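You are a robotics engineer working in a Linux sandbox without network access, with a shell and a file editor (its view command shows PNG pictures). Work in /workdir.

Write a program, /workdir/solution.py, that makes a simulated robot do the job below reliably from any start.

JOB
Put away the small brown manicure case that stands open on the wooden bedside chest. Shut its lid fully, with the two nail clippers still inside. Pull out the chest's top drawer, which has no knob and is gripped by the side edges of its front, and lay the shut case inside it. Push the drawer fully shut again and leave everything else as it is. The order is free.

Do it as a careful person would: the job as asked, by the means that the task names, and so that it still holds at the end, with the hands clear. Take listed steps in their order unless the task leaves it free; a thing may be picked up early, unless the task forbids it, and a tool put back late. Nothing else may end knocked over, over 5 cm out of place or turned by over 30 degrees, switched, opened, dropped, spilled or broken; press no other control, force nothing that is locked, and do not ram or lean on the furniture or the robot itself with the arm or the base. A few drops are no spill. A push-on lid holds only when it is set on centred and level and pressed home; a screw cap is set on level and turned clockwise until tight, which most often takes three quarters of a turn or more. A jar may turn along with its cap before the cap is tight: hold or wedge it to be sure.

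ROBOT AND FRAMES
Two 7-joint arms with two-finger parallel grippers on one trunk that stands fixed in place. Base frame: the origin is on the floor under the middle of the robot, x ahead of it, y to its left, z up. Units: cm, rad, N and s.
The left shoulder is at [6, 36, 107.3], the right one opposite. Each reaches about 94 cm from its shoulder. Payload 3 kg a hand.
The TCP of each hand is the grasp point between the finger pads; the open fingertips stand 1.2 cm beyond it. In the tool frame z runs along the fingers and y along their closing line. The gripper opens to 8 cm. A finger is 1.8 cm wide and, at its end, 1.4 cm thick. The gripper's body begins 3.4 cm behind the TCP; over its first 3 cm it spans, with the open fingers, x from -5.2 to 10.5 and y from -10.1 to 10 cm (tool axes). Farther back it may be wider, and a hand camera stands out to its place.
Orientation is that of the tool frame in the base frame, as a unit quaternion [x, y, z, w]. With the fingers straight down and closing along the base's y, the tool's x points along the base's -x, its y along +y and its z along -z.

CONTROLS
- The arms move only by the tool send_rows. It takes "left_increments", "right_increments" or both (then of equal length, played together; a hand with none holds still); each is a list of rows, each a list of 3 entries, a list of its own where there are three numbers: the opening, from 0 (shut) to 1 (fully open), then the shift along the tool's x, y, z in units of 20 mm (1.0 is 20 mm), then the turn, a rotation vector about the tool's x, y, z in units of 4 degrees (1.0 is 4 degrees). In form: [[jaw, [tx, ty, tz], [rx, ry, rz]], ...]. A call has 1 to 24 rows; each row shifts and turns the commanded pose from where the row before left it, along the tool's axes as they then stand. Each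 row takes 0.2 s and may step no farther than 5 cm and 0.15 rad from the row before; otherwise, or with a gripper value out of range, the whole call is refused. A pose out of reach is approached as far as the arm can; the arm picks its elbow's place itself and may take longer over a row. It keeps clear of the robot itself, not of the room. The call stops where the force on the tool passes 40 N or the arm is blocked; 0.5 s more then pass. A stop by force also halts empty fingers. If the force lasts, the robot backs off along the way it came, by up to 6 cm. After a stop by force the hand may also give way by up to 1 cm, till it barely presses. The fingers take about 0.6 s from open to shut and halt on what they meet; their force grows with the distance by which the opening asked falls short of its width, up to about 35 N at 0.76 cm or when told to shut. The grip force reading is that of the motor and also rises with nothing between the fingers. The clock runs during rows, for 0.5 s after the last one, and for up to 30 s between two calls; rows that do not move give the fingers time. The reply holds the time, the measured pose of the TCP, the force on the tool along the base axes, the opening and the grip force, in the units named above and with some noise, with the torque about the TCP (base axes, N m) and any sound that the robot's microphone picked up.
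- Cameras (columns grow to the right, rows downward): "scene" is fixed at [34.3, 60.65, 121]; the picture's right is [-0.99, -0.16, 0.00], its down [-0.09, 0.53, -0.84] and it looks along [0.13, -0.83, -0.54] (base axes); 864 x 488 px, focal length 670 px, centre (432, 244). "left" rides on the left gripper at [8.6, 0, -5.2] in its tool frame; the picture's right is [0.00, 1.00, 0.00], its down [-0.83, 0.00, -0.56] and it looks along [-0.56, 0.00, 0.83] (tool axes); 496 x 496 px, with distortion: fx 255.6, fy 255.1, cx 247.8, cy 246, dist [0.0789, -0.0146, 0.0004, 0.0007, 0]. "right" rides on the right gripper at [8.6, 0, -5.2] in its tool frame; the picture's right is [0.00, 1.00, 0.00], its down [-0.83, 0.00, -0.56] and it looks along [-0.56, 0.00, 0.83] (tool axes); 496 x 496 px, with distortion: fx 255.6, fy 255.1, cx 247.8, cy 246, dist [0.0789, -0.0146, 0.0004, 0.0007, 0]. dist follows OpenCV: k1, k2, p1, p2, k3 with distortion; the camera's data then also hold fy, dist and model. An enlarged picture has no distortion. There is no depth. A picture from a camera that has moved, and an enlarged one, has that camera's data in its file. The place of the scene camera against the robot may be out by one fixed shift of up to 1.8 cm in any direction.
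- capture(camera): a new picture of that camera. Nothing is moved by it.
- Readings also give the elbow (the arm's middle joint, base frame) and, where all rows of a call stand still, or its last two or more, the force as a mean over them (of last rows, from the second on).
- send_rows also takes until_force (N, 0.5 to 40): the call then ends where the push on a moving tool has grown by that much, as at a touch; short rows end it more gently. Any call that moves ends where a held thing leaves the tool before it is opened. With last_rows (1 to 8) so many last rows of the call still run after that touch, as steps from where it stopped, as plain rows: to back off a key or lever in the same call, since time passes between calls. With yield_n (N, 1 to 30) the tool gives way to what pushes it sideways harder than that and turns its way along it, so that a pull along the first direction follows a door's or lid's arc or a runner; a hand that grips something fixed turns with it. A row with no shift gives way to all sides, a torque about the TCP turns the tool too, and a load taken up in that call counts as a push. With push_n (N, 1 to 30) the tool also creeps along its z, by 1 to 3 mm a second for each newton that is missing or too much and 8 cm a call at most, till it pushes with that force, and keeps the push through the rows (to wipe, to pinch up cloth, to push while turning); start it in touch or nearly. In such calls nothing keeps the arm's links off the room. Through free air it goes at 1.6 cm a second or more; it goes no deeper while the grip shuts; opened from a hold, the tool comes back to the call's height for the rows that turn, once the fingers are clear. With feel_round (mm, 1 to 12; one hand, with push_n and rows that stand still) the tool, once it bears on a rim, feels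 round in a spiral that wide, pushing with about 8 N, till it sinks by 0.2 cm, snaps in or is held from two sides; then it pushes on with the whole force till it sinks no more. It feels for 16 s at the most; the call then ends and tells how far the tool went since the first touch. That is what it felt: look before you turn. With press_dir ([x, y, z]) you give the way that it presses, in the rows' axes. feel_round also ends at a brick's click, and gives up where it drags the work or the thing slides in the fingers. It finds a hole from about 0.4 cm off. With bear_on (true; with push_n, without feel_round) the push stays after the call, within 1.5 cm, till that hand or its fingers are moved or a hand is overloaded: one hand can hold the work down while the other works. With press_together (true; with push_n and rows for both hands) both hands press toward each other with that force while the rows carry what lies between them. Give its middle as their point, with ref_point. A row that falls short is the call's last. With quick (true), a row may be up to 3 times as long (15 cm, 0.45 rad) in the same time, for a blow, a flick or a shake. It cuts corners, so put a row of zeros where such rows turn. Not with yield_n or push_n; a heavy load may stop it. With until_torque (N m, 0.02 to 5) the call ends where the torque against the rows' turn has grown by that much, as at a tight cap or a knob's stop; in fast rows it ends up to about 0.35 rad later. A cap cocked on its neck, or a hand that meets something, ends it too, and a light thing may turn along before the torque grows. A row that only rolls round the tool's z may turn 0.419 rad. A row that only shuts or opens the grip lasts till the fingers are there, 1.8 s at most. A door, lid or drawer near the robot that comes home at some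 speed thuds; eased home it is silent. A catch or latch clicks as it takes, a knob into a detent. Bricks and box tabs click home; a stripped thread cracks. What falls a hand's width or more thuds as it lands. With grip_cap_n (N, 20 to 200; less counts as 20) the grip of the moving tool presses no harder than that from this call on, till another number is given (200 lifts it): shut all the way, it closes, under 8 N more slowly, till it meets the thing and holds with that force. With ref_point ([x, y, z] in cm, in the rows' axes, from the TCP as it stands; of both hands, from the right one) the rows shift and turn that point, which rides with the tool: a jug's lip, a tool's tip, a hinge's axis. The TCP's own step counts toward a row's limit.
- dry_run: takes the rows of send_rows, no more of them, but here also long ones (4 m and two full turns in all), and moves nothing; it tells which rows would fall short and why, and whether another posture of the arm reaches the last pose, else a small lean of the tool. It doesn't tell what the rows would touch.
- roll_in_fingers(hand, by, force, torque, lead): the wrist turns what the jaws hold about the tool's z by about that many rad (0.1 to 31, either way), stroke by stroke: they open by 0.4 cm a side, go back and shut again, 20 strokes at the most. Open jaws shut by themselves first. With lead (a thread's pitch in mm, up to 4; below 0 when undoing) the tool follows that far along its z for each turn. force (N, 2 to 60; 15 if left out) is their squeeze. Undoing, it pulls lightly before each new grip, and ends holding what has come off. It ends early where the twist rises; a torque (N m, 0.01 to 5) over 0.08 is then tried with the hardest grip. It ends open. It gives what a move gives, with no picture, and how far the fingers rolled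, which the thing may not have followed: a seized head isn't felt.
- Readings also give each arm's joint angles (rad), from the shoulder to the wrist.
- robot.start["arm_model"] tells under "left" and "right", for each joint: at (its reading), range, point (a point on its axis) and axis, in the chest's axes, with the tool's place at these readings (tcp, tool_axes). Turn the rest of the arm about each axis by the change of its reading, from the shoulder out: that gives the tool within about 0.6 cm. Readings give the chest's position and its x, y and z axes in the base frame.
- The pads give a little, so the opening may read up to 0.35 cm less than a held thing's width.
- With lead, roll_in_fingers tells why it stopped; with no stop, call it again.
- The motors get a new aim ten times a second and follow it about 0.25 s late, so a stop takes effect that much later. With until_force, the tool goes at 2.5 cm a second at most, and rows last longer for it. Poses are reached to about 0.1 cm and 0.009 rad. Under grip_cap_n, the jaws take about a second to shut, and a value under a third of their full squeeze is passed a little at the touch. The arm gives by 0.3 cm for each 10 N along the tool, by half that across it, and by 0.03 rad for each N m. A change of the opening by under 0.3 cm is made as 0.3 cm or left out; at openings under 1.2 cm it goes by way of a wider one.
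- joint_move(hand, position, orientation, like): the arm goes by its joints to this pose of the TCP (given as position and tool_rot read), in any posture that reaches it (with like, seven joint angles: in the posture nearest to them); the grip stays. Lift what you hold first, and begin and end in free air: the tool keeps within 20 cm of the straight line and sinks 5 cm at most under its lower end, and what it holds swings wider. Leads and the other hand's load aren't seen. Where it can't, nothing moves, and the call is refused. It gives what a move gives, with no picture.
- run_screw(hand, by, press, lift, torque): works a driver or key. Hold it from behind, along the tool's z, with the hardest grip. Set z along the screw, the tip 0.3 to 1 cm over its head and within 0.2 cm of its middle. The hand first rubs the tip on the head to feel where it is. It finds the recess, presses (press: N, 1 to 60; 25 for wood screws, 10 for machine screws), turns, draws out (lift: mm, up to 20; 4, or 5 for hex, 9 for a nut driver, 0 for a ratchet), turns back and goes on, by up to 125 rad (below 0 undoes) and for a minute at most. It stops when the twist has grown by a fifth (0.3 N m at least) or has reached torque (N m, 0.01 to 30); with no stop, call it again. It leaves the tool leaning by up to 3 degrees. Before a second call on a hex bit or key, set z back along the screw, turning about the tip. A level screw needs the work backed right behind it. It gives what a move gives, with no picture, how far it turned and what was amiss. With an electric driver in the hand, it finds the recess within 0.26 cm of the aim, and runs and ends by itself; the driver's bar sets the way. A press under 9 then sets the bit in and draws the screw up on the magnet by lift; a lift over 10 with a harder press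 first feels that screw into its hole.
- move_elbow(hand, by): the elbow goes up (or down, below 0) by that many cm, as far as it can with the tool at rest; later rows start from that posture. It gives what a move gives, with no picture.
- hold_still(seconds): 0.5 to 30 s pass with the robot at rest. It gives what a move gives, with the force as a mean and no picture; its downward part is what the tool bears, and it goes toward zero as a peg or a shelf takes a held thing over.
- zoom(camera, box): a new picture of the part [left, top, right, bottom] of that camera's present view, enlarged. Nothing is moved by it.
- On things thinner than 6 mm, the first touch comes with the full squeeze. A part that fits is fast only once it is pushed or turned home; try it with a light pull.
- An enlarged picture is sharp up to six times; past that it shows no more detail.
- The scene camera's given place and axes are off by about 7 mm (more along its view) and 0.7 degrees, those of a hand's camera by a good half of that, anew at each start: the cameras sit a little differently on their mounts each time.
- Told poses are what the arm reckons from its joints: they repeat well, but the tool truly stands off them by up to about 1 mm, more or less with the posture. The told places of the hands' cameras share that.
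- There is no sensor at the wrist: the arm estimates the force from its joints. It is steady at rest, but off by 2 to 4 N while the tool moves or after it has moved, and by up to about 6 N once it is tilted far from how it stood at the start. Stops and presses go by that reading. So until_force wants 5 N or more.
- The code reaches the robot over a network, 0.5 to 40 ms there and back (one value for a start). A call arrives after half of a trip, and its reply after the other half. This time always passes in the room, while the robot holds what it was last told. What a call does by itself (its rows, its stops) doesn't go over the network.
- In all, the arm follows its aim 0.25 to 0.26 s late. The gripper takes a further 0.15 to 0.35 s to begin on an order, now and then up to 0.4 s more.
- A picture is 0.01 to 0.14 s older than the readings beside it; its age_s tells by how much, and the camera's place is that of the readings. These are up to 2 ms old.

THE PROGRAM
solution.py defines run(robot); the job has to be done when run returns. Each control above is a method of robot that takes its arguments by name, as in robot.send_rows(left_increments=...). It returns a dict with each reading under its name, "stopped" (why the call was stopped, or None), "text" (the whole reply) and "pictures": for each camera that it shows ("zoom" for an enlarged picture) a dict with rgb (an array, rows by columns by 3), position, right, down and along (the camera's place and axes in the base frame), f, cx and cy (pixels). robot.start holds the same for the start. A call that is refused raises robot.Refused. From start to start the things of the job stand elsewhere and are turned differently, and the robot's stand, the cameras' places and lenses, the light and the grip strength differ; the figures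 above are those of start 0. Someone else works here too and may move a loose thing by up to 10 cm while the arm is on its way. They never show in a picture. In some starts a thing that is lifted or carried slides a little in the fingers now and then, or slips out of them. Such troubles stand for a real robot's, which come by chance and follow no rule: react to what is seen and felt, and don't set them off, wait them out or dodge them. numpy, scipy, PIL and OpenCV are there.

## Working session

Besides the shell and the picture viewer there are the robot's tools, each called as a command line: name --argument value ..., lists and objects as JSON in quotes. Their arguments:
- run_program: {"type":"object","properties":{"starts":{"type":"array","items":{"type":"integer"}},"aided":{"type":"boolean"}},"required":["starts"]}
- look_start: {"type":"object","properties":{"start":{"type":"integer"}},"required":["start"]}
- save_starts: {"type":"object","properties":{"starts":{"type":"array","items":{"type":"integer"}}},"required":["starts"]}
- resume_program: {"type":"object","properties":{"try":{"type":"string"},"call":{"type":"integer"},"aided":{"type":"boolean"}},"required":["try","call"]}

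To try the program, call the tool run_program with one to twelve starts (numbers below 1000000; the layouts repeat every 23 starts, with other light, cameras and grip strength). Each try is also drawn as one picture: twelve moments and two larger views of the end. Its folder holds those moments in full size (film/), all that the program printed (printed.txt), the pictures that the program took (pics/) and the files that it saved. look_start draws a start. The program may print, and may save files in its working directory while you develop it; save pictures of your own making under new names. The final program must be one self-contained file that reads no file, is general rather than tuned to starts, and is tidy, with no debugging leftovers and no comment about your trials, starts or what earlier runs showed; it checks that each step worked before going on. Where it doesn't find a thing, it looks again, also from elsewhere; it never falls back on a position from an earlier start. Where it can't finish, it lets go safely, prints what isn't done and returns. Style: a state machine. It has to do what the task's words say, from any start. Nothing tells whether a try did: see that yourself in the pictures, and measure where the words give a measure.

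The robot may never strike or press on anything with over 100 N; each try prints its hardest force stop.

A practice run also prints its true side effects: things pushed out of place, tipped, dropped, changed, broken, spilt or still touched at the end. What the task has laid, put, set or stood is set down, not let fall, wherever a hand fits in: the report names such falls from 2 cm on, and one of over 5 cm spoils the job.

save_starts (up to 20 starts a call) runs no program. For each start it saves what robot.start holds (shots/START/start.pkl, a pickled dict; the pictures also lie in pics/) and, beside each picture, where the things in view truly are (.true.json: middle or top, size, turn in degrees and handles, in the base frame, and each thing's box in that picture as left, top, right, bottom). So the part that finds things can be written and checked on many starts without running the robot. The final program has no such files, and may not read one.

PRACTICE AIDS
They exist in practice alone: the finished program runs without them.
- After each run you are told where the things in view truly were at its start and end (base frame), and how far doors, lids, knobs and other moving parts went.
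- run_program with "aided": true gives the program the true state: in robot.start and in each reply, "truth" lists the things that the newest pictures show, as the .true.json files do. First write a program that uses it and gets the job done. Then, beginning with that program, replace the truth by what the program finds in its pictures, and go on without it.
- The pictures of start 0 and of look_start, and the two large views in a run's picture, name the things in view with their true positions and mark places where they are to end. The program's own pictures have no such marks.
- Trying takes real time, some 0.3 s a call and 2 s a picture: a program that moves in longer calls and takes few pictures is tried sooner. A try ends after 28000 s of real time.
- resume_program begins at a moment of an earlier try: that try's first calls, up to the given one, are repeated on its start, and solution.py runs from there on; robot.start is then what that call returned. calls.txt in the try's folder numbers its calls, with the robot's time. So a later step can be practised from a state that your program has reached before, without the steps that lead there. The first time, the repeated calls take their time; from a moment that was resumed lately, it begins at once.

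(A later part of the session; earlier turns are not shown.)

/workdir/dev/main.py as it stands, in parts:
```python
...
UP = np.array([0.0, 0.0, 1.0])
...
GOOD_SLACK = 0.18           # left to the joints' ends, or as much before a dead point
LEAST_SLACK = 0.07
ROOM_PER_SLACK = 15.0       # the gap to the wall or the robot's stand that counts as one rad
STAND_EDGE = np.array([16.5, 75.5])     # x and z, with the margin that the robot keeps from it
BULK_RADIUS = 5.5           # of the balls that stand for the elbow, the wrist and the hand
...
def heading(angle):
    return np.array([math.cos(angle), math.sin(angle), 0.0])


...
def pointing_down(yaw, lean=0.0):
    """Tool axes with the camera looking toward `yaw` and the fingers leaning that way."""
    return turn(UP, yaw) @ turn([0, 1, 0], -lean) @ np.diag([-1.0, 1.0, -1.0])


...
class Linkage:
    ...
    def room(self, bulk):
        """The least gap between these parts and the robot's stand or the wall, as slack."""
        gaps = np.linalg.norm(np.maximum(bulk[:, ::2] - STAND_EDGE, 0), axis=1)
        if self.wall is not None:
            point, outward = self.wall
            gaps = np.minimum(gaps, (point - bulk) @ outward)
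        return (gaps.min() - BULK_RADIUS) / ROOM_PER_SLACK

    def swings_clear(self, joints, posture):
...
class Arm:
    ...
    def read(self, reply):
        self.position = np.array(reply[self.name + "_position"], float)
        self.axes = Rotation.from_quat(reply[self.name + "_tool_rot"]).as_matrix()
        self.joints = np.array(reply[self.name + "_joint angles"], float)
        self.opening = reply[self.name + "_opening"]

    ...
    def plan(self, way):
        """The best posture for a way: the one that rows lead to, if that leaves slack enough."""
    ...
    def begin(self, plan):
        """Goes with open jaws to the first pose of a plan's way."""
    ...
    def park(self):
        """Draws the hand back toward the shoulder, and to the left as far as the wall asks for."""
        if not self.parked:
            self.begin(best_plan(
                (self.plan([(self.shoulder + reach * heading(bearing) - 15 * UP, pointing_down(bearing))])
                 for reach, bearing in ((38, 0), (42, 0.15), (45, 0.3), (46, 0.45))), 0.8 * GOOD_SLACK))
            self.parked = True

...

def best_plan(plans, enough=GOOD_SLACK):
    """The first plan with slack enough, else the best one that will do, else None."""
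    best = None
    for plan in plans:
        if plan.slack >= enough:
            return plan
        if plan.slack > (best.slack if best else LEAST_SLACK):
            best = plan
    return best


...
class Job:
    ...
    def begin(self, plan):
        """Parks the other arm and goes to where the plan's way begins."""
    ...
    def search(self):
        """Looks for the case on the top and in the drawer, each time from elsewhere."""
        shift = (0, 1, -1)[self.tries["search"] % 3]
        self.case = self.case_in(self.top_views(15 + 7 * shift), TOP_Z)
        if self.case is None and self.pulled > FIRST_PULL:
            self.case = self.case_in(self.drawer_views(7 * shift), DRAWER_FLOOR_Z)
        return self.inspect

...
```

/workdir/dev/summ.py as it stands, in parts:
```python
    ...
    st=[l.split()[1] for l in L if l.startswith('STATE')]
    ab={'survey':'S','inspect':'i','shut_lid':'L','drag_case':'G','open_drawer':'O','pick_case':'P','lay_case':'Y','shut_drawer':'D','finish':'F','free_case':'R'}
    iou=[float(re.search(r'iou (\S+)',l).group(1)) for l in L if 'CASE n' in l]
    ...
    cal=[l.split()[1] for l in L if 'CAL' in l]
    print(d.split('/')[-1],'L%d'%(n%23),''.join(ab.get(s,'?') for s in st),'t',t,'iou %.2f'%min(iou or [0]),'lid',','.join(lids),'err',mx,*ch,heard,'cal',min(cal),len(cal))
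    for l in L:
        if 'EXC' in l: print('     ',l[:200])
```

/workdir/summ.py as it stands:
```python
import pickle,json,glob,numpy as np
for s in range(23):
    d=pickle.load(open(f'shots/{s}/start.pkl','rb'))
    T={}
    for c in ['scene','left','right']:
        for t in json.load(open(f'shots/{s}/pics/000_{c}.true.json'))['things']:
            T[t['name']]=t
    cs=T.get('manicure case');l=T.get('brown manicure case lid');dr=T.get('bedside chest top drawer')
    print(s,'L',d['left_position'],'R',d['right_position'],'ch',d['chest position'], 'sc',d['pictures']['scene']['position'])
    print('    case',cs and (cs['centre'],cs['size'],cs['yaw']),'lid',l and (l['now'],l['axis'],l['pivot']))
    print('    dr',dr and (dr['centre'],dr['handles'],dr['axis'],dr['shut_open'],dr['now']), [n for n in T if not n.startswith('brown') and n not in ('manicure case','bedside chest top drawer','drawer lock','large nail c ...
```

```bash
cd /workdir/dev; python - <<'E'
s=open('main.py').read()
def rep(a,b):
    global s
    assert s.count(a)==1,(s.count(a),a)
    s=s.replace(a,b)
rep('''ROOM_PER_SLACK = 15.0       # the gap to the wall or the robot's stand that counts as one rad
''','''WALL_ROOM = 15.0            # the gaps to the wall and to the robot's stand that count as one rad
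STAND_ROOM = 6.0
''')
rep('''        gaps = np.linalg.norm(np.maximum(bulk[:, ::2] - STAND_EDGE, 0), axis=1)
        if self.wall is not None:
            point, outward = self.wall
            gaps = np.minimum(gaps, (point - bulk) @ outward)
        return (gaps.min() - BULK_RADIUS) / ROOM_PER_SLACK
''','''        to_stand = np.linalg.norm(np.maximum(bulk[:, ::2] - STAND_EDGE, 0), axis=1).min()
        to_wall = math.inf if self.wall is None else ((self.wall[0] - bulk) @ self.wall[1]).min()
        return min((to_stand - BULK_RADIUS) / STAND_ROOM, (to_wall - BULK_RADIUS) / WALL_ROOM)
''')
open('main.py','w').write(s)
E
time OMP_NUM_THREADS=1 python fake.py $(seq 0 22)
```

```text
0 (0, 0) d67 lid r 0.54 l0(0) | edge l 0.31 l40(0) | park(44,-36|0.26) | edge rJ 0.31 l0(0) | pick r 0.25 l0(0) | r24 | push r 0.22 l0(0) | r22
1 (0, 0) d61 lid r 0.53 l0(0) | edge l 0.18 l40(0) | parkJ(44,-36|0.22) | edge l 0.33 l0(0) | pick r 0.30 l0(0) | r24 | push l 0.25 l0(1) | park(44,-36|0.22) | r22
2 (0, 0) d66 lid r 0.43 l0(0) | edge l 0.22 l40(0) | park(44,-36|0.26) | edge rJ 0.34 l0(0) | pick r 0.33 l0(0) | r24 | push rJ 0.21 l0(0) | r22
3 (0, 0) d65 lid r 0.45 l0(0) | edge l 0.20 l40(0) | park(44,-36|0.26) | edge rJ 0.34 l0(0) | pick r 0.33 l0(0) | r24 | push rJ 0.21 l0(0) | r22
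4 (0, 0) d73 lid r 0.21 l0(0) | edge l 0.24 l40(0) | park(44,-36|0.26) | edge rJ 0.34 l0(0) | pick r 0.33 l0(0) | r24 | push rJ 0.21 l0(0) | r22
5 (0, 0) d74 park(44,-36|0.26) | lid l 0.25 l0(0) | edge lJ 0.36 l40(0) | edge lJ 0.30 l0(0) | pick lJ 0.23 l0(1) | r16 | push l 0.27 l0(0) | r22
6 (0, 0) d60 lid r 0.58 l0(0) | edge l 0.34 l40(0) | park(44,-36|0.26) | edge l 0.33 l0(0) | pick r 0.36 l0(0) | r24 | push lJ 0.26 l0(1) | park(44,-36|0.26) | r14
7 (0, 0) d75 lid r 0.27 l5(0) | edge r 0.19 l31(1) | edge r 0.32 l0(0) | pick r 0.31 l0(0) | r24 | push rJ 0.28 l0(0) | r22
8 (0, 0) d68 park(44,-36|0.26) | lid l 0.32 l0(0) | edge lJ 0.18 l25(1) | edge r 0.31 l0(1) | park(44,-36|0.26) | pick l 0.22 l0(0) | r20 | push l 0.34 l0(0) | r22
9 (0, 0) d73 lid r 0.24 l10(0) | edge l 0.24 l40(0) | park(44,-36|0.26) | edge rJ 0.34 l0(0) | pick r 0.29 l0(0) | r24 | push rJ 0.21 l0(0) | r22
10 (0, 0) d63 lid r 0.60 l0(0) | edge l 0.33 l40(0) | park(44,-36|0.26) | edge l 0.34 l0(0) | pick r 0.36 l0(0) | r24 | push lJ 0.26 l0(1) | park(44,-36|0.26) | r14
11 (0, 0) d65 lid r 0.58 l0(0) | edge l 0.31 l40(0) | park(44,-36|0.26) | edge rJ 0.31 l0(0) | pick r 0.26 l0(0) | r24 | push r 0.21 l0(0) | r22
12 (0, 0) d70 park(44,-36|0.26) | lid l 0.21 l0(0) | edge lJ 0.18 l25(1) | edge r 0.25 l0(0) | park(44,-36|0.26) | pick l 0.22 l0(0) | r20 | push l 0.34 l0(0) | r22
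13 (0, 0) d71 lid r 0.43 l0(0) | edge r 0.19 l31(1) | edge r 0.37 l0(0) | pick r 0.31 l0(0) | r24 | push rJ 0.28 l0(0) | r22
14 (0, 0) d67 lid r 0.52 l0(0) | edge l 0.34 l40(0) | park(44,-36|0.26) | edge l 0.33 l0(0) | pick r 0.36 l0(0) | r24 | push r 0.21 l0(1) | r6
15 (0, 0) d72 park(44,-36|0.26) | lid l 0.35 l0(0) | edge lJ 0.36 l40(0) | edge lJ 0.30 l0(0) | pick lJ 0.23 l0(1) | r16 | push l 0.26 l0(0) | r22
16 (0, 0) d69 park(44,-36|0.26) | lid l 0.49 l0(0) | edge lJ 0.18 l25(1) | edge r 0.29 l0(0) | park(44,-36|0.26) | pick l 0.21 l0(0) | r20 | push l 0.33 l0(0) | r22
17 (0, 0) d71 lid r 0.41 l0(0) | edge l 0.41 l40(0) | parkJ(44,-36|0.30) | edge l 0.26 l0(0) | pick r 0.25 l0(0) | r24 | push r 0.24 l0(0) | r30
18 (0, 0) d72 park(44,-36|0.26) | lid l 0.34 l0(0) | edge lJ 0.18 l25(1) | edge r 0.22 l0(1) | park(44,-36|0.26) | pick l 0.22 l0(0) | r20 | push l 0.34 l0(0) | r22
19 (0, 0) d77 park(44,-36|0.26) | lid l 0.23 l10(0) | edge lJ 0.36 l40(0) | edge lJ 0.30 l0(0) | pick lJ 0.21 l6(1) | r16 | push l 0.27 l0(0) | r22
20 (0, 0) d70 lid r 0.19 l0(0) | edge l 0.34 l40(0) | park(44,-36|0.26) | edge l 0.33 l0(0) | pick r 0.36 l0(0) | r24 | push r 0.21 l0(0) | r6
21 (0, 0) d73 lid r 0.22 l10(0) | edge l 0.20 l40(0) | park(44,-36|0.26) | edge rJ 0.34 l0(0) | pick r 0.28 l0(0) | r24 | push rJ 0.21 l0(0) | r22
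22 (0, 0) d72 park(44,-36|0.26) | lid l 0.36 l0(0) | edge lJ 0.36 l40(0) | edge lJ 0.30 l0(0) | pick lJ 0.23 l0(1) | r16 | push l 0.27 l0(0) | r22
real	0m9.479s
user	0m16.956s
sys	0m0.069s
```

```bash
cd /workdir/dev; python - <<'E'
s=open('main.py').read()
def rep(a,b):
    global s
    assert s.count(a)==1,(s.count(a),a)
    s=s.replace(a,b)
rep('''WALL_ROOM = 15.0            # the gaps to the wall and to the robot's stand that count as one rad
STAND_ROOM = 6.0
''','''WALL_ROOM = 15.0            # the gaps to the wall and to the robot itself that count as one rad
ROBOT_ROOM = 6.0
PARKED_HAND = np.array([38.0, 0.0, -15.0])     # from its shoulder
HAND_RADIUS = 14.0          # with the margin that the robot keeps from it
''')
rep('''        """The least gap between these parts and the robot's stand or the wall, as slack."""
''','''        """The least gap from these parts to the robot's stand, the parked hand or the wall, as slack."""
        from_hand = np.minimum(bulk - self.points[0] * [1, -1, 1] - PARKED_HAND, [math.inf, math.inf, 0])
        to_hand = np.linalg.norm(from_hand, axis=1).min() - HAND_RADIUS
''')
rep('''        return min((to_stand - BULK_RADIUS) / STAND_ROOM, (to_wall''','''        return min((min(to_stand, to_hand) - BULK_RADIUS) / ROBOT_ROOM, (to_wall''')
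rep('''            self.begin(best_plan(
                (self.plan([(self.shoulder + reach * heading(bearing) - 15 * UP, pointing_down(bearing))])
                 for reach, bearing in ((38, 0), (42, 0.15), (45, 0.3), (46, 0.45))), 0.8 * GOOD_SLACK))
''','''            self.begin(best_plan(self.plan([(self.shoulder + PARKED_HAND + [aside / 2, aside, 0], pointing_down(0))])
                                 for aside in (0, 5, 10)))
''')
rep('''def best_plan(plans, enough=GOOD_SLACK):''','''def best_plan(plans):''')
rep('''        if plan.slack >= enough:''','''        if plan.slack >= GOOD_SLACK:''')
open('main.py','w').write(s)
E
time OMP_NUM_THREADS=1 python fake.py $(seq 0 22) | cut -c1-200
```

```text
0 (0, 0) d67 lid r 0.54 l0(0) | edge l 0.31 l40(0) | park(44,-36|0.26) | edge rJ 0.31 l0(0) | pick r 0.25 l0(0) | r24 | push r 0.22 l0(0) | r22
1 (0, 0) d61 lid r 0.53 l0(0) | edge l 0.18 l40(0) | parkJ(44,-36|0.22) | edge l 0.33 l0(0) | pick r 0.30 l0(0) | r24 | push l 0.25 l0(1) | park(44,-36|0.22) | r22
2 (0, 0) d66 lid r 0.43 l0(0) | edge l 0.22 l40(0) | park(44,-36|0.26) | edge rJ 0.34 l0(0) | pick r 0.33 l0(0) | r24 | push rJ 0.21 l0(0) | r22
3 (0, 0) d65 lid r 0.45 l0(0) | edge l 0.20 l40(0) | park(44,-36|0.26) | edge rJ 0.34 l0(0) | pick r 0.33 l0(0) | r24 | push rJ 0.21 l0(0) | r22
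4 (0, 0) d73 lid r 0.21 l0(0) | edge l 0.24 l40(0) | park(44,-36|0.26) | edge rJ 0.34 l0(0) | pick r 0.33 l0(0) | r24 | push rJ 0.21 l0(0) | r22
5 (0, 0) d74 park(44,-36|0.26) | lid l 0.25 l0(0) | edge lJ 0.36 l40(0) | edge lJ 0.30 l0(0) | pick lJ 0.23 l0(1) | r16 | push l 0.27 l0(0) | r22
6 (0, 0) d60 lid r 0.58 l0(0) | edge l 0.34 l40(0) | park(44,-36|0.26) | edge l 0.33 l0(0) | pick r 0.36 l0(0) | r24 | push lJ 0.26 l0(1) | park(44,-36|0.26) | r14
7 (0, 0) d75 lid r 0.27 l5(0) | edge r 0.19 l31(1) | edge r 0.32 l0(0) | pick r 0.31 l0(0) | r24 | push rJ 0.28 l0(0) | r22
8 (0, 0) d68 park(44,-36|0.26) | lid l 0.32 l0(0) | edge lJ 0.18 l25(1) | edge lJ 0.17 l16(1) | pick l 0.21 l0(0) | r20 | push l 0.33 l0(0) | r22
9 (0, 0) d73 lid r 0.24 l10(0) | edge l 0.24 l40(0) | park(44,-36|0.26) | edge rJ 0.34 l0(0) | pick r 0.29 l0(0) | r24 | push rJ 0.21 l0(0) | r22
10 (0, 0) d63 lid r 0.60 l0(0) | edge l 0.33 l40(0) | park(44,-36|0.26) | edge l 0.34 l0(0) | pick r 0.36 l0(0) | r24 | push lJ 0.26 l0(1) | park(44,-36|0.26) | r14
11 (0, 0) d65 lid r 0.58 l0(0) | edge l 0.31 l40(0) | park(44,-36|0.26) | edge rJ 0.31 l0(0) | pick r 0.26 l0(0) | r24 | push r 0.21 l0(0) | r22
12 (0, 0) d70 park(44,-36|0.26) | lid l 0.21 l0(0) | edge lJ 0.18 l25(1) | edge lJ 0.17 l16(2) | pick l 0.21 l0(0) | r20 | push l 0.33 l0(0) | r22
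13 (0, 0) d71 lid r 0.43 l0(0) | edge r 0.19 l31(1) | edge r 0.37 l0(0) | pick r 0.31 l0(0) | r24 | push rJ 0.28 l0(0) | r22
14 (0, 0) d67 lid r 0.52 l0(0) | edge l 0.34 l40(0) | park(44,-36|0.26) | edge l 0.33 l0(0) | pick r 0.36 l0(0) | r24 | push r 0.21 l0(1) | r6
15 (0, 0) d72 park(44,-36|0.26) | lid l 0.35 l0(0) | edge lJ 0.36 l40(0) | edge lJ 0.30 l0(0) | pick lJ 0.23 l0(1) | r16 | push l 0.26 l0(0) | r22
16 (0, 0) d69 park(44,-36|0.26) | lid l 0.49 l0(0) | edge lJ 0.18 l25(1) | edge lJ 0.17 l16(2) | pick l 0.21 l0(0) | r20 | push l 0.32 l0(0) | r22
17 (0, 0) d71 lid r 0.41 l0(0) | edge l 0.41 l40(0) | parkJ(44,-36|0.30) | edge l 0.26 l0(0) | pick r 0.25 l0(0) | r24 | push r 0.24 l0(0) | r30
18 (0, 0) d72 park(44,-36|0.26) | lid l 0.34 l0(0) | edge lJ 0.18 l25(1) | edge lJ 0.17 l16(1) | pick l 0.22 l0(0) | r20 | push l 0.34 l0(0) | r22
19 (0, 0) d77 park(44,-36|0.26) | lid l 0.23 l10(0) | edge lJ 0.36 l40(0) | edge lJ 0.30 l0(0) | pick lJ 0.21 l6(2) | r16 | push l 0.27 l0(0) | r22
20 (0, 0) d70 lid r 0.19 l0(0) | edge l 0.34 l40(0) | park(44,-36|0.26) | edge l 0.33 l0(0) | pick r 0.36 l0(0) | r24 | push r 0.21 l0(1) | r6
21 (0, 0) d73 lid r 0.22 l10(0) | edge l 0.20 l40(0) | park(44,-36|0.26) | edge rJ 0.34 l0(0) | pick r 0.28 l0(0) | r24 | push rJ 0.21 l0(0) | r22
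22 (0, 0) d72 park(44,-36|0.26) | lid l 0.36 l0(0) | edge lJ 0.36 l40(0) | edge lJ 0.30 l0(0) | pick lJ 0.23 l0(0) | r16 | push l 0.27 l0(0) | r22
real	0m11.017s
user	0m19.327s
sys	0m0.067s
```

```bash
cd /workdir/dev; sed -i "s/'free_case':'R'/'search':'s'/" summ.py; python - <<'E'
s=open('/workdir/dev/summ.py').read()
s=s.replace("""        if 'EXC' in l: print('     ',l[:200])""","""        if 'EXC' in l: print('     ',l[:200])
        elif 'leant' in l or 'blocked' in l: print('     !',l[:60],l[l.index("['") if "['" in l else 0:][:120])""")
s=s.replace("""    print(d.split""","""    down=[re.search(r', ([\\d.]+)\\] F',l).group(1) for l in L if "'until_force': 7" in l and re.search(r', (4\\d\\.\\d+)\\] F',l) and 'stopped' in l]
    print(d.split""").replace("*ch,heard,","*ch,heard,'z',*down,")
open('/workdir/dev/summ.py','w').write(s)
E
cat main.py dbg.py > ../solution.py
```

```text
(no output)
```

run_program --starts '[46,47,52,56,54,63,60,51,55,53]' --aided true

```text
start 46: the program ran to its end; ended at 158 s after 73 calls; force stops 0; side effects: none; picture: runs/013_start46/film.png
truly, at the start (base frame, cm): brown manicure case lid middle [70.2, -23.9, 63.4], turned to 85.1 degrees (shut 0.0, open 180.0); bedside chest top drawer middle [78.9, -25.1, 47.0], slid to 0.0 (shut 0.0, open 33.0); manicure case middle [72.1, -26.9, 59.6], turned 32.0 degrees; drawer lock middle [61.3, -45.9, 52.9], turned to -0.0 degrees (shut 0.0, open 90.0); brown set small clipper elastic middle [70.1, -26.6, 59.7], slid to 0.24 (shut 0.0, open 0.6); brown set small nail clipper lever middle [70.5, -26.3, 59.8], turned to -0.0 degrees (shut 0.0, open 174.0); brown set spare elastic middle [70.8, -27.7, 59.4], slid to -0.0 (shut 0.0, open 0.6);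 brown set large clipper elastic middle [71.6, -28.8, 59.7], slid to 0.24 (shut 0.0, open 0.6); large nail clipper middle [71.4, -29.0, 59.5], turned 32.0 degrees; brown set large nail clipper jaw middle [71.8, -28.7, 59.7], turned to -0.0 degrees (shut 0.0, open 2.0); brown set large nail clipper lever middle [71.9, -28.6, 59.8], turned to -0.0 degrees (shut 0.0, open 174.0)
truly, at the end (base frame, cm): bedside chest top drawer middle [78.9, -25.1, 47.0], slid to -0.0 (shut 0.0, open 33.0); drawer lock middle [61.3, -45.9, 52.9], turned to -0.0 degrees (shut 0.0, open 90.0); ear pick middle [85.6, -28.5, 59.2], turned -106.0 degrees
truly, parts that move: brown manicure case lid turns from 0 (shut) to 180 (open) degrees: 85.1 at the start, 0 to 85.1 on the way, 1 at the end; bedside chest top drawer slides from 0 (shut) to 330 (open) mm: 0 at the start, 0 to 248.7 on the way, -0 at the end; drawer lock turns from 0 (shut) to 90 (open) degrees: -0 at the start, -0 to -0 on the way, -0 at the end; brown set small clipper elastic slides from 0 (shut) to 6 (open) mm: 2.4 at the start, 2.4 to 2.4 on the way, 2.4 at the end; brown set small nail clipper lever turns from 0 (shut) to 174 (open) degrees: -0 at the start, -0 to -0 on the way, -0 at the end; brown set spare elastic slides from 0 (shut) to 6 (open) mm: -0 at the start, -0 to -0 on the way, -0 at the end; brown set large clipper elastic slides from 0 (shut) to 6 (open) mm: 2.4 at the start, 2.4 to 2.4 on the way, 2.4 at the end; brown set large nail clipper jaw turns from 0 (shut) to 2 (open) degrees: -0 at the start, -0 to -0 on the way, -0 at the end
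The shut case lies in the shut drawer.

start 47: the program ran to its end; ended at 153 s after 74 calls; force stops 0; side effects: none; picture: runs/013_start47/film.png
truly, at the start (base frame, cm): brown manicure case lid middle [65.6, -15.2, 63.4], turned to 85.1 degrees (shut 0.0, open 180.0); bedside chest top drawer middle [78.9, -15.1, 47.0], slid to 0.0 (shut 0.0, open 33.0); manicure case middle [65.0, -18.7, 59.6], turned -10.0 degrees; brown set pusher elastic middle [65.3, -15.5, 65.2], slid to -0.0 (shut 0.0, open 0.6); brown case clasp button middle [64.4, -21.9, 59.9], slid to -0.0 (shut 0.0, open 0.2); brown set large clipper elastic middle [63.3, -19.8, 59.7], slid to 0.24 (shut 0.0, open 0.6); brown set ear pick elastic middle [65.3, -15.5, 64.2], slid to -0.0 (shut 0.0, open 0.6); brown set large nail clipper lever middle [63.7, -19.9, 59.8], turned to -0.0 degrees (shut 0.0, open 174.0); brown set large nail clipper jaw middle [63.6, -19.9, 59.7], turned to -0.0 degrees (shut 0.0, open 2.0); large nail clipper middle [63.1, -19.8, 59.5], turned -10.0 degrees; brown set tweezers elastic middle [65.3, -15.3, 63.0], slid to -0.0 (shut 0.0, open 0.6); brown set spare elastic middle [63.5, -18.5, 59.4], slid to -0.0 (shut 0.0, open 0.6); brown set small clipper elastic middle [63.8, -17.2, 59.7], slid to 0.24 (shut 0.0, open 0.6); brown set small nail clipper lever middle [64.2, -17.3, 59.8], turned to -0.0 degrees (shut 0.0, open 174.0); brown set small nail clipper jaw middle [64.1, -17.2, 59.7], turned to -0.0 degrees (shut 0.0, open 2.0); small nail clipper middle [63.6, -17.1, 59.5], turned -10.0 degrees
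truly, at the end (base frame, cm): bedside chest top drawer middle [78.9, -15.1, 47.0], slid to 0.0 (shut 0.0, open 33.0); drawer lock middle [61.4, -35.9, 52.9], turned to -0.0 degrees (shut 0.0, open 90.0)
truly, parts that move: brown manicure case lid turns from 0 (shut) to 180 (open) degrees: 85.1 at the start, -0 to 85.1 on the way, 1 at the end; bedside chest top drawer slides from 0 (shut) to 330 (open) mm: 0 at the start, 0 to 252.4 on the way, 0 at the end; brown set pusher elastic slides from 0 (shut) to 6 (open) mm: -0 at the start, -0 to -0 on the way, -0 at the end; brown case clasp button slides from 0 (shut) to 2 (open) mm: -0 at the start, -0 to -0 on the way, -0 at the end; brown set large clipper elastic slides from 0 (shut) to 6 (open) mm: 2.4 at the start, 2.4 to 2.4 on the way, 2.4 at the end; brown set ear pick elastic slides from 0 (shut) to 6 (open) mm: -0 at the start, -0 to -0 on the way, -0 at the end; brown set large nail clipper lever turns from 0 (shut) to 174 (open) degrees: -0 at the start, -0 to -0 on the way, -0 at the end; brown set large nail clipper jaw turns from 0 (shut) to 2 (open) degrees: -0 at the start, -0 to -0 on the way, -0 at the end
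The shut case lies in the shut drawer.

start 52: the program ran to its end; ended at 156 s after 75 calls; force stops 0; side effects: none; picture: runs/013_start52/film.png
truly, at the start (base frame, cm): brown manicure case lid middle [68.3, -22.3, 63.4], turned to 85.1 degrees (shut 0.0, open 180.0); bedside chest top drawer middle [78.9, -20.1, 47.0], slid to 0.0 (shut 0.0, open 33.0); manicure case middle [65.2, -24.0, 59.6], turned -61.0 degrees; brown set pusher elastic middle [67.9, -22.3, 65.2], slid to -0.0 (shut 0.0, open 0.6); brown case clasp button middle [62.4, -25.6, 59.9], slid to -0.0 (shut 0.0, open 0.2); brown set ear pick elastic middle [68.0, -22.3, 64.2], slid to -0.0 (shut 0.0, open 0.6); brown set large nail clipper lever middle [63.5, -23.8, 59.8], turned to -0.0 degrees (shut 0.0, open 174.0); brown set large nail clipper jaw middle [63.5, -23.7, 59.7], turned to -0.0 degrees (shut 0.0, open 2.0); brown set tweezers elastic middle [68.1, -22.2, 63.0], slid to -0.0 (shut 0.0, open 0.6); brown set large clipper elastic middle [63.3, -23.4, 59.7], slid to 0.24 (shut 0.0, open 0.6); large nail clipper middle [63.2, -23.3, 59.5], turned -61.0 degrees; brown set file elastic middle [68.2, -22.2, 61.7], slid to -0.0 (shut 0.0, open 0.6); brown set spare elastic middle [64.5, -22.8, 59.4], slid to -0.0 (shut 0.0, open 0.6); brown set small nail clipper lever middle [65.9, -22.5, 59.8], turned to -0.0 degrees (shut 0.0, open 174.0); brown set small nail clipper jaw middle [65.8, -22.4, 59.7], turned to -0.0 degrees (shut 0.0, open 2.0); brown set small clipper elastic middle [65.7, -22.1, 59.7], slid to 0.24 (shut 0.0, open 0.6)
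truly, at the end (base frame, cm): bedside chest top drawer middle [78.9, -20.1, 47.0], slid to -0.0 (shut 0.0, open 33.0); drawer lock middle [61.3, -40.9, 52.9], turned to -0.0 degrees (shut 0.0, open 90.0); ear pick middle [92.4, -23.5, 59.2], turned -106.0 degrees
truly, parts that move: brown manicure case lid turns from 0 (shut) to 180 (open) degrees: 85.1 at the start, 0 to 85.1 on the way, 1 at the end; bedside chest top drawer slides from 0 (shut) to 330 (open) mm: 0 at the start, 0 to 249.5 on the way, -0 at the end; brown set pusher elastic slides from 0 (shut) to 6 (open) mm: -0 at the start, -0 to -0 on the way, -0 at the end; brown case clasp button slides from 0 (shut) to 2 (open) mm: -0 at the start, -0 to -0 on the way, -0 at the end; brown set ear pick elastic slides from 0 (shut) to 6 (open) mm: -0 at the start, -0 to -0 on the way, -0 at the end; brown set large nail clipper lever turns from 0 (shut) to 174 (open) degrees: -0 at the start, -0 to -0 on the way, -0 at the end; brown set large nail clipper jaw turns from 0 (shut) to 2 (open) degrees: -0 at the start, -0 to -0 on the way, -0 at the end; brown set tweezers elastic slides from 0 (shut) to 6 (open) mm: -0 at the start, -0 to -0 on the way, -0 at the end
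The shut case lies in the shut drawer.

start 56: the program ran to its end; ended at 148 s after 71 calls; force stops 0; side effects: none; picture: runs/013_start56/film.png
truly, at the start (base frame, cm): brown manicure case lid middle [68.0, -24.5, 63.4], turned to 85.1 degrees (shut 0.0, open 180.0); bedside chest top drawer middle [78.9, -20.1, 47.0], slid to 0.0 (shut 0.0, open 33.0); manicure case middle [67.4, -21.0, 59.6], turned -171.0 degrees; drawer lock middle [61.3, -40.9, 52.9], turned to -0.0 degrees (shut 0.0, open 90.0); brown set small nail clipper lever middle [68.6, -22.1, 59.8], turned to -0.0 degrees (shut 0.0, open 174.0); brown set small nail clipper jaw middle [68.7, -22.1, 59.7], turned to -0.0 degrees (shut 0.0, open 2.0); brown set small clipper elastic middle [69.0, -22.0, 59.7], slid to 0.24 (shut 0.0, open 0.6); small nail clipper middle [69.2, -22.0, 59.5], turned -171.0 degrees; brown set spare elastic middle [68.8, -20.8, 59.4], slid to -0.0 (shut 0.0, open 0.6); brown set large nail clipper lever middle [68.2, -19.5, 59.8], turned to -0.0 degrees (shut 0.0, open 174.0); brown set large nail clipper jaw middle [68.3, -19.4, 59.7], turned to -0.0 degrees (shut 0.0, open 2.0); brown set large clipper elastic middle [68.6, -19.4, 59.7], slid to 0.24 (shut 0.0, open 0.6); large nail clipper middle [68.8, -19.4, 59.5], turned -171.0 degrees; brown case clasp button middle [66.8, -17.8, 59.9], slid to -0.0 (shut 0.0, open 0.2); ear pick middle [87.8, -23.5, 59.2], turned -106.0 degrees
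truly, at the end (base frame, cm): bedside chest top drawer middle [78.9, -20.1, 47.0], slid to -0.0 (shut 0.0, open 33.0); ear pick middle [87.8, -23.5, 59.2], turned -106.0 degrees
truly, parts that move: brown manicure case lid turns from 0 (shut) to 180 (open) degrees: 85.1 at the start, 0 to 85.1 on the way, 1 at the end; bedside chest top drawer slides from 0 (shut) to 330 (open) mm: 0 at the start, 0 to 247.4 on the way, -0 at the end; drawer lock turns from 0 (shut) to 90 (open) degrees: -0 at the start, -0 to -0 on the way, -0 at the end; brown set small nail clipper lever turns from 0 (shut) to 174 (open) degrees: -0 at the start, -0 to -0 on the way, -0 at the end; brown set small nail clipper jaw turns from 0 (shut) to 2 (open) degrees: -0 at the start, -0 to -0 on the way, -0 at the end; brown set small clipper elastic slides from 0 (shut) to 6 (open) mm: 2.4 at the start, 2.4 to 2.4 on the way, 2.4 at the end; brown set spare elastic slides from 0 (shut) to 6 (open) mm: -0 at the start, -0 to -0 on the way, -0 at the end; brown set large nail clipper lever turns from 0 (shut) to 174 (open) degrees: -0 at the start, -0 to -0 on the way, -0 at the end
The shut case lies in the shut drawer.

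start 54: the program ran to its end; ended at 158 s after 73 calls; force stops 0; side effects: none; picture: runs/013_start54/film.png
truly, at the start (base frame, cm): brown manicure case lid middle [71.1, 5.8, 63.4], turned to 85.1 degrees (shut 0.0, open 180.0); bedside chest top drawer middle [77.1, 20.4, 47.0], slid to 0.0 (shut 0.0, open 33.0); manicure case middle [68.4, 8.1, 59.6], turned -131.0 degrees; brown set pusher elastic middle [70.9, 6.1, 65.2], slid to -0.0 (shut 0.0, open 0.6); brown case clasp button middle [66.0, 10.2, 59.9], slid to -0.0 (shut 0.0, open 0.2); brown set ear pick elastic middle [71.0, 6.1, 64.2], slid to -0.0 (shut 0.0, open 0.6); brown set tweezers elastic middle [71.1, 6.0, 63.0], slid to -0.0 (shut 0.0, open 0.6); brown set large clipper elastic middle [68.3, 10.1, 59.7], slid to 0.24 (shut 0.0, open 0.6); brown set large nail clipper lever middle [68.1, 9.8, 59.8], turned to -0.0 degrees (shut 0.0, open 174.0); brown set large nail clipper jaw middle [68.1, 9.9, 59.7], turned to -0.0 degrees (shut 0.0, open 2.0); large nail clipper middle [68.5, 10.3, 59.5], turned -131.0 degrees; brown set file elastic middle [71.1, 6.0, 61.7], slid to -0.0 (shut 0.0, open 0.6); brown set spare elastic middle [69.4, 9.2, 59.4], slid to -0.0 (shut 0.0, open 0.6); drawer lock middle [79.4, -6.7, 52.9], turned to -0.0 degrees (shut 0.0, open 90.0); brown set small clipper elastic middle [70.4, 8.3, 59.7], slid to 0.24 (shut 0.0, open 0.6); brown set small nail clipper lever middle [70.1, 8.0, 59.8], turned to -0.0 degrees (shut 0.0, open 174.0)
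truly, at the end (base frame, cm): brown manicure case lid middle [72.7, 20.3, 46.1], turned to 1.0 degrees (shut 0.0, open 180.0); bedside chest top drawer middle [77.1, 20.4, 47.0], slid to -0.0 (shut 0.0, open 33.0); manicure case middle [72.7, 20.3, 44.8], turned -135.0 degrees; drawer lock middle [79.4, -6.7, 52.9], turned to -0.0 degrees (shut 0.0, open 90.0); brown case clasp button middle [70.5, 22.6, 45.1], slid to -0.0 (shut 0.0, open 0.2)
truly, parts that move: brown manicure case lid turns from 0 (shut) to 180 (open) degrees: 85.1 at the start, 0.2 to 85.1 on the way, 1 at the end; bedside chest top drawer slides from 0 (shut) to 330 (open) mm: 0 at the start, 0 to 247.6 on the way, -0 at the end; brown set pusher elastic slides from 0 (shut) to 6 (open) mm: -0 at the start, -0 to -0 on the way, -0 at the end; brown case clasp button slides from 0 (shut) to 2 (open) mm: -0 at the start, -0 to -0 on the way, -0 at the end; brown set ear pick elastic slides from 0 (shut) to 6 (open) mm: -0 at the start, -0 to -0 on the way, -0 at the end; brown set tweezers elastic slides from 0 (shut) to 6 (open) mm: -0 at the start, -0 to -0 on the way, -0 at the end; brown set large clipper elastic slides from 0 (shut) to 6 (open) mm: 2.4 at the start, 2.4 to 2.4 on the way, 2.4 at the end; brown set large nail clipper lever turns from 0 (shut) to 174 (open) degrees: -0 at the start, -0 to -0 on the way, -0 at the end
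The shut case lies in the shut drawer.

start 63: the program ran to its end; ended at 159 s after 72 calls; force stops 0; side effects: none; picture: runs/013_start63/film.png
truly, at the start (base frame, cm): brown manicure case lid middle [71.6, -19.6, 63.4], turned to 85.1 degrees (shut 0.0, open 180.0); bedside chest top drawer middle [78.9, -20.1, 47.0], slid to 0.0 (shut 0.0, open 33.0); manicure case middle [74.9, -20.9, 59.6], turned 68.0 degrees; drawer lock middle [61.3, -40.9, 52.9], turned to -0.0 degrees (shut 0.0, open 90.0); brown set large nail clipper lever middle [75.8, -22.4, 59.8], turned to -0.0 degrees (shut 0.0, open 174.0); large nail clipper middle [75.6, -23.0, 59.5], turned 68.0 degrees; brown set large nail clipper jaw middle [75.8, -22.5, 59.7], turned to -0.0 degrees (shut 0.0, open 2.0); ear pick middle [87.0, -23.5, 59.2], turned -106.0 degrees
truly, at the end (base frame, cm): bedside chest top drawer middle [78.9, -20.1, 47.0], slid to 0.0 (shut 0.0, open 33.0); ear pick middle [87.0, -23.5, 59.2], turned -106.0 degrees; drawer lock middle [61.3, -40.9, 52.9], turned to -0.0 degrees (shut 0.0, open 90.0)
truly, parts that move: brown manicure case lid turns from 0 (shut) to 180 (open) degrees: 85.1 at the start, -0 to 85.1 on the way, 1 at the end; bedside chest top drawer slides from 0 (shut) to 330 (open) mm: 0 at the start, 0 to 252.9 on the way, 0 at the end; drawer lock turns from 0 (shut) to 90 (open) degrees: -0 at the start, -0 to -0 on the way, -0 at the end; brown set large nail clipper lever turns from 0 (shut) to 174 (open) degrees: -0 at the start, -0 to -0 on the way, -0 at the end; brown set large nail clipper jaw turns from 0 (shut) to 2 (open) degrees: -0 at the start, -0 to -0 on the way, -0 at the end; brown set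 large clipper elastic slides from 0 (shut) to 6 (open) mm: 2.4 at the start, 2.4 to 2.4 on the way, 2.4 at the end; brown set spare elastic slides from 0 (shut) to 6 (open) mm: -0 at the start, -0 to -0 on the way, -0 at the end; brown case clasp button slides from 0 (shut) to 2 (open) mm: -0 at the start, -0 to -0 on the way, -0 at the end
The shut case lies in the shut drawer.

start 60: the program ran to its end; ended at 150 s after 74 calls; force stops 0; side effects: none; picture: runs/013_start60/film.png
truly, at the start (base frame, cm): brown manicure case lid middle [73.4, -24.6, 63.4], turned to 85.1 degrees (shut 0.0, open 180.0); bedside chest top drawer middle [78.9, -20.1, 47.0], slid to 0.0 (shut 0.0, open 33.0); manicure case middle [71.7, -21.5, 59.6], turned -152.0 degrees; drawer lock middle [61.4, -40.9, 52.9], turned to -0.0 degrees (shut 0.0, open 90.0); brown set pusher elastic middle [73.4, -24.2, 65.2], slid to -0.0 (shut 0.0, open 0.6); brown set ear pick elastic middle [73.4, -24.3, 64.2], slid to -0.0 (shut 0.0, open 0.6); brown set tweezers elastic middle [73.5, -24.4, 63.0], slid to -0.0 (shut 0.0, open 0.6); brown set file elastic middle [73.5, -24.5, 61.7], slid to -0.0 (shut 0.0, open 0.6); brown case clasp button middle [70.2, -18.7, 59.9], slid to -0.0 (shut 0.0, open 0.2); brown set large clipper elastic middle [72.4, -19.6, 59.7], slid to 0.24 (shut 0.0, open 0.6); brown set large nail clipper lever middle [72.0, -19.8, 59.8], turned to -0.0 degrees (shut 0.0, open 174.0); brown set large nail clipper jaw middle [72.1, -19.7, 59.7], turned to -0.0 degrees (shut 0.0, open 2.0); large nail clipper middle [72.5, -19.5, 59.5], turned -152.0 degrees; brown set small nail clipper lever middle [73.2, -22.2, 59.8], turned to -0.0 degrees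 (shut 0.0, open 174.0); brown set small nail clipper jaw middle [73.3, -22.2, 59.7], turned to -0.0 degrees (shut 0.0, open 2.0); brown set small clipper elastic middle [73.6, -22.0, 59.7], slid to 0.24 (shut 0.0, open 0.6)
truly, at the end (base frame, cm): bedside chest top drawer middle [78.9, -20.1, 47.0], slid to 0.0 (shut 0.0, open 33.0); drawer lock middle [61.4, -40.9, 52.9], turned to -0.0 degrees (shut 0.0, open 90.0); ear pick middle [85.1, -23.5, 59.2], turned -105.0 degrees
truly, parts that move: brown manicure case lid turns from 0 (shut) to 180 (open) degrees: 85.1 at the start, 0 to 85.1 on the way, 1 at the end; bedside chest top drawer slides from 0 (shut) to 330 (open) mm: 0 at the start, 0 to 246.9 on the way, 0 at the end; drawer lock turns from 0 (shut) to 90 (open) degrees: -0 at the start, -0 to -0 on the way, -0 at the end; brown set pusher elastic slides from 0 (shut) to 6 (open) mm: -0 at the start, -0 to -0 on the way, -0 at the end; brown set ear pick elastic slides from 0 (shut) to 6 (open) mm: -0 at the start, -0 to -0 on the way, -0 at the end; brown set tweezers elastic slides from 0 (shut) to 6 (open) mm: -0 at the start, -0 to -0 on the way, -0 at the end; brown set file elastic slides from 0 (shut) to 6 (open) mm: -0 at the start, -0 to -0 on the way, -0 at the end; brown case clasp button slides from 0 (shut) to 2 (open) mm: -0 at the start, -0 to -0 on the way, -0 at the end
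The shut case lies in the shut drawer.

start 51: the program ran to its end; ended at 155 s after 73 calls; force stops 0; side effects: none; picture: runs/013_start51/film.png
truly, at the start (base frame, cm): brown manicure case lid middle [76.0, 19.0, 63.4], turned to 85.1 degrees (shut 0.0, open 180.0); bedside chest top drawer middle [84.2, 27.5, 47.0], slid to 0.0 (shut 0.0, open 33.0); manicure case middle [77.2, 15.6, 59.6], turned 19.0 degrees; brown set ear pick elastic middle [75.9, 18.6, 64.2], slid to -0.0 (shut 0.0, open 0.6); brown set large clipper elastic middle [76.3, 13.8, 59.7], slid to 0.24 (shut 0.0, open 0.6); brown case clasp button middle [78.2, 12.6, 59.9], slid to -0.0 (shut 0.0, open 0.2); large nail clipper middle [76.1, 13.8, 59.5], turned 19.0 degrees; brown set large nail clipper lever middle [76.7, 14.0, 59.8], turned to -0.0 degrees (shut 0.0, open 174.0); brown set large nail clipper jaw middle [76.6, 13.9, 59.7], turned to -0.0 degrees (shut 0.0, open 2.0); brown set tweezers elastic middle [75.9, 18.7, 63.0], slid to -0.0 (shut 0.0, open 0.6); brown set spare elastic middle [75.8, 15.1, 59.4], slid to -0.0 (shut 0.0, open 0.6); brown set small clipper elastic middle [75.4, 16.4, 59.7], slid to 0.24 (shut 0.0, open 0.6); brown set file elastic middle [75.9, 18.8, 61.7], slid to -0.0 (shut 0.0, open 0.6); small nail clipper middle [75.2, 16.3, 59.5], turned 19.0 degrees; brown set small nail clipper lever middle [75.8, 16.5, 59.8], turned to -0.0 degrees (shut 0.0, open 174.0); brown set small nail clipper jaw middle [75.7, 16.5, 59.7], turned to -0.0 degrees (shut 0.0, open 2.0)
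truly, at the end (base frame, cm): brown manicure case lid middle [76.6, 30.1, 46.1], turned to 1.0 degrees (shut 0.0, open 180.0); bedside chest top drawer middle [84.2, 27.5, 47.0], slid to 0.0 (shut 0.0, open 33.0); manicure case middle [76.6, 30.1, 44.8], turned 44.0 degrees; drawer lock middle [86.4, 0.3, 52.9], turned to -0.0 degrees (shut 0.0, open 90.0); desk lamp middle [58.0, -74.9, 97.8], turned -37.0 degrees; desk lamp cord middle [70.8, -64.9, 78.4]
truly, parts that move: brown manicure case lid turns from 0 (shut) to 180 (open) degrees: 85.1 at the start, 0 to 85.1 on the way, 1 at the end; bedside chest top drawer slides from 0 (shut) to 330 (open) mm: 0 at the start, 0 to 246.7 on the way, 0 at the end; brown set ear pick elastic slides from 0 (shut) to 6 (open) mm: -0 at the start, -0 to -0 on the way, -0 at the end; brown set large clipper elastic slides from 0 (shut) to 6 (open) mm: 2.4 at the start, 2.4 to 2.4 on the way, 2.4 at the end; brown case clasp button slides from 0 (shut) to 2 (open) mm: -0 at the start, -0 to -0 on the way, -0 at the end; brown set large nail clipper lever turns from 0 (shut) to 174 (open) degrees: -0 at the start, -0 to -0 on the way, -0 at the end; brown set large nail clipper jaw turns from 0 (shut) to 2 (open) degrees: -0 at the start, -0 to -0 on the way, -0 at the end; brown set tweezers elastic slides from 0 (shut) to 6 (open) mm: -0 at the start, -0 to -0 on the way, -0 at the end
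The shut case lies in the shut drawer.

start 55: the program ran to its end; ended at 157 s after 73 calls; force stops 0; side effects: none; picture: runs/013_start55/film.png
truly, at the start (base frame, cm): brown manicure case lid middle [81.6, -26.0, 63.4], turned to 85.1 degrees (shut 0.0, open 180.0); bedside chest top drawer middle [83.9, -25.1, 47.0], slid to 0.0 (shut 0.0, open 33.0); manicure case middle [78.6, -27.9, 59.6], turned -58.0 degrees; brown set ear pick elastic middle [81.3, -26.0, 64.2], slid to -0.0 (shut 0.0, open 0.6); brown set tweezers elastic middle [81.4, -25.9, 63.0], slid to -0.0 (shut 0.0, open 0.6); brown set file elastic middle [81.5, -25.9, 61.7], slid to -0.0 (shut 0.0, open 0.6); brown set small clipper elastic middle [79.0, -25.9, 59.7], slid to 0.24 (shut 0.0, open 0.6); small nail clipper middle [78.9, -25.8, 59.5], turned -58.0 degrees; brown set large clipper elastic middle [76.7, -27.3, 59.7], slid to 0.24 (shut 0.0, open 0.6); large nail clipper middle [76.6, -27.2, 59.5], turned -58.0 degrees; brown set spare elastic middle [77.9, -26.6, 59.4], slid to -0.0 (shut 0.0, open 0.6); brown set small nail clipper jaw middle [79.1, -26.2, 59.7], turned to -0.0 degrees (shut 0.0, open 2.0); brown set small nail clipper lever middle [79.2, -26.3, 59.8], turned to -0.0 degrees (shut 0.0, open 174.0); brown set large nail clipper jaw middle [76.8, -27.6, 59.7], turned to -0.0 degrees (shut 0.0, open 2.0); brown set large nail clipper lever middle [76.9, -27.7, 59.8], turned to -0.0 degrees (shut 0.0, open 174.0); brown case clasp button middle [75.9, -29.5, 59.9], slid to -0.0 (shut 0.0, open 0.2)
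truly, at the end (base frame, cm): bedside chest top drawer middle [83.9, -25.1, 47.0], slid to 0.0 (shut 0.0, open 33.0); drawer lock middle [66.4, -45.9, 52.9], turned to -0.0 degrees (shut 0.0, open 90.0); ear pick middle [95.6, -28.5, 59.2], turned -105.0 degrees
truly, parts that move: brown manicure case lid turns from 0 (shut) to 180 (open) degrees: 85.1 at the start, -0 to 85.1 on the way, 1 at the end; bedside chest top drawer slides from 0 (shut) to 330 (open) mm: 0 at the start, 0 to 248.3 on the way, 0 at the end; brown set ear pick elastic slides from 0 (shut) to 6 (open) mm: -0 at the start, -0 to -0 on the way, -0 at the end; brown set tweezers elastic slides from 0 (shut) to 6 (open) mm: -0 at the start, -0 to -0 on the way, -0 at the end; brown set file elastic slides from 0 (shut) to 6 (open) mm: -0 at the start, -0 to -0 on the way, -0 at the end; brown set small clipper elastic slides from 0 (shut) to 6 (open) mm: 2.4 at the start, 2.4 to 2.4 on the way, 2.4 at the end; brown set large clipper elastic slides from 0 (shut) to 6 (open) mm: 2.4 at the start, 2.4 to 2.4 on the way, 2.4 at the end; brown set spare elastic slides from 0 (shut) to 6 (open) mm: -0 at the start, -0 to -0 on the way, -0 at the end
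The shut case lies in the shut drawer.

start 53: the program ran to its end; ended at 151 s after 73 calls; force stops 0; side effects: none; picture: runs/013_start53/film.png
truly, at the start (base frame, cm): brown manicure case lid middle [82.1, -38.1, 63.4], turned to 85.1 degrees (shut 0.0, open 180.0); bedside chest top drawer middle [88.9, -40.1, 47.0], slid to 0.0 (shut 0.0, open 33.0); manicure case middle [80.8, -41.4, 59.6], turned -22.0 degrees; brown set large clipper elastic middle [79.0, -42.2, 59.7], slid to 0.24 (shut 0.0, open 0.6); large nail clipper middle [78.8, -42.1, 59.5], turned -22.0 degrees; brown set large nail clipper lever middle [79.4, -42.4, 59.8], turned to -0.0 degrees (shut 0.0, open 174.0)
truly, at the end (base frame, cm): brown manicure case lid middle [86.0, -41.3, 46.1], turned to 1.0 degrees (shut 0.0, open 180.0); bedside chest top drawer middle [88.9, -40.1, 47.0], slid to -0.0 (shut 0.0, open 33.0); manicure case middle [86.0, -41.3, 44.8], turned 1.0 degrees; drawer lock middle [71.4, -60.9, 52.9], turned to -0.0 degrees (shut 0.0, open 90.0); ear pick middle [95.7, -43.5, 59.2], turned -105.0 degrees; small nail clipper middle [84.4, -40.0, 44.7], turned 1.0 degrees; brown set spare elastic middle [84.5, -41.3, 44.6], slid to -0.0 (shut 0.0, open 0.6)
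truly, parts that move: brown manicure case lid turns from 0 (shut) to 180 (open) degrees: 85.1 at the start, -0 to 85.1 on the way, 1 at the end; bedside chest top drawer slides from 0 (shut) to 330 (open) mm: 0 at the start, 0 to 250 on the way, -0 at the end; brown set large clipper elastic slides from 0 (shut) to 6 (open) mm: 2.4 at the start, 2.4 to 2.4 on the way, 2.4 at the end; brown set large nail clipper lever turns from 0 (shut) to 174 (open) degrees: -0 at the start, -0 to -0 on the way, -0 at the end; brown set large nail clipper jaw turns from 0 (shut) to 2 (open) degrees: -0 at the start, -0 to -0 on the way, -0 at the end; brown set small nail clipper lever turns from 0 (shut) to 174 (open) degrees: -0 at the start, -0 to -0 on the way, -0 at the end; brown set small clipper elastic slides from 0 (shut) to 6 (open) mm: 2.4 at the start, 2.4 to 2.4 on the way, 2.4 at the end; brown set spare elastic slides from 0 (shut) to 6 (open) mm: -0 at the start, -0 to -0 on the way, -0 at the end
The shut case lies in the shut drawer.
```

```bash
cd /workdir/dev; python summ.py 013
```

```text
013_start46 L0 SiLiOOiPYiDF t 157.6 iou 0.93 lid 85.4,84.8,0.0,0.6,0.0 err [0.37, 0.34, 1.4, 2.0]  back 0.18 right -0.51 yaw 0.50 ['click'] z 45.94 cal 0.73 2
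013_start47 L1 SiLiOOiPYiDF t 153.5 iou 0.94 lid 84.2,84.2,0.0,0.0,0.0 err [0.21, 0.26, 1.5, 2.0]  back -0.13 right -1.31 yaw 0.45 ['click', 'thud'] z 45.87 cal 0.75 2
013_start51 L5 SiLiOOiPYiDF t 154.8 iou 0.85 lid 84.2,85.4,2.3,1.1,0.0 err [0.1, 0.3, 1.0, 1.3]  back -0.01 right -1.08 yaw -0.69 ['click'] z 45.85 cal 0.65 2
013_start52 L6 SiLiOOiPYiDF t 155.6 iou 0.90 lid 81.9,82.5,4.0,4.6,2.3 err [0.19, 0.11, 1.3, 3.6]  back -0.07 right -0.53 yaw -0.23 ['click'] z 45.92 cal 0.80 2
013_start53 L7 SiLiOOiPYiDF t 150.8 iou 0.93 lid 82.5,80.8,0.0,0.0,0.0 err [0.27, 0.29, 2.8, 4.3]  back 0.05 right -0.53 yaw 0.72 ['click'] z 45.97 cal 0.64 2
013_start54 L8 SiLiOOiPYiDF t 158.3 iou 0.98 lid 84.8,83.7,1.1,0.0,0.0 err [0.15, 0.13, 0.2, 1.4]  back 0.06 right -0.48 yaw 0.20 ['click'] z 45.86 cal 0.71 2
013_start55 L9 SiLiOOiPYiDF t 156.7 iou 0.95 lid 82.5,82.5,0.0,0.0,0.0 err [0.17, 0.08, 1.1, 2.6]  back 0.08 right -1.11 yaw -0.85 ['click', 'thud'] z 45.87 cal 0.63 3
013_start56 L10 SiLiOOiPYiDF t 147.8 iou 0.92 lid 83.7,84.8,1.1,0.0,0.0 err [0.23, 0.12, 1.1, 2.0]  back 0.01 right -0.53 yaw -0.15 ['click'] z 45.76 cal 0.70 2
013_start60 L14 SiLiOOiPYiDF t 150.4 iou 0.92 lid 85.9,84.8,0.0,1.1,1.1 err [0.26, 0.13, 0.8, 1.0]  back 0.06 right -0.14 yaw -0.22 ['click'] z 45.87 cal 0.76 2
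013_start63 L17 SiLiOOiPYiDF t 159.0 iou 0.92 lid 83.7,85.9,0.0,0.0,0.0 err [0.35, 0.2, 1.5, 3.1]  back -0.26 right -1.06 yaw -0.20 ['click'] z 45.84 cal 0.75 2
```

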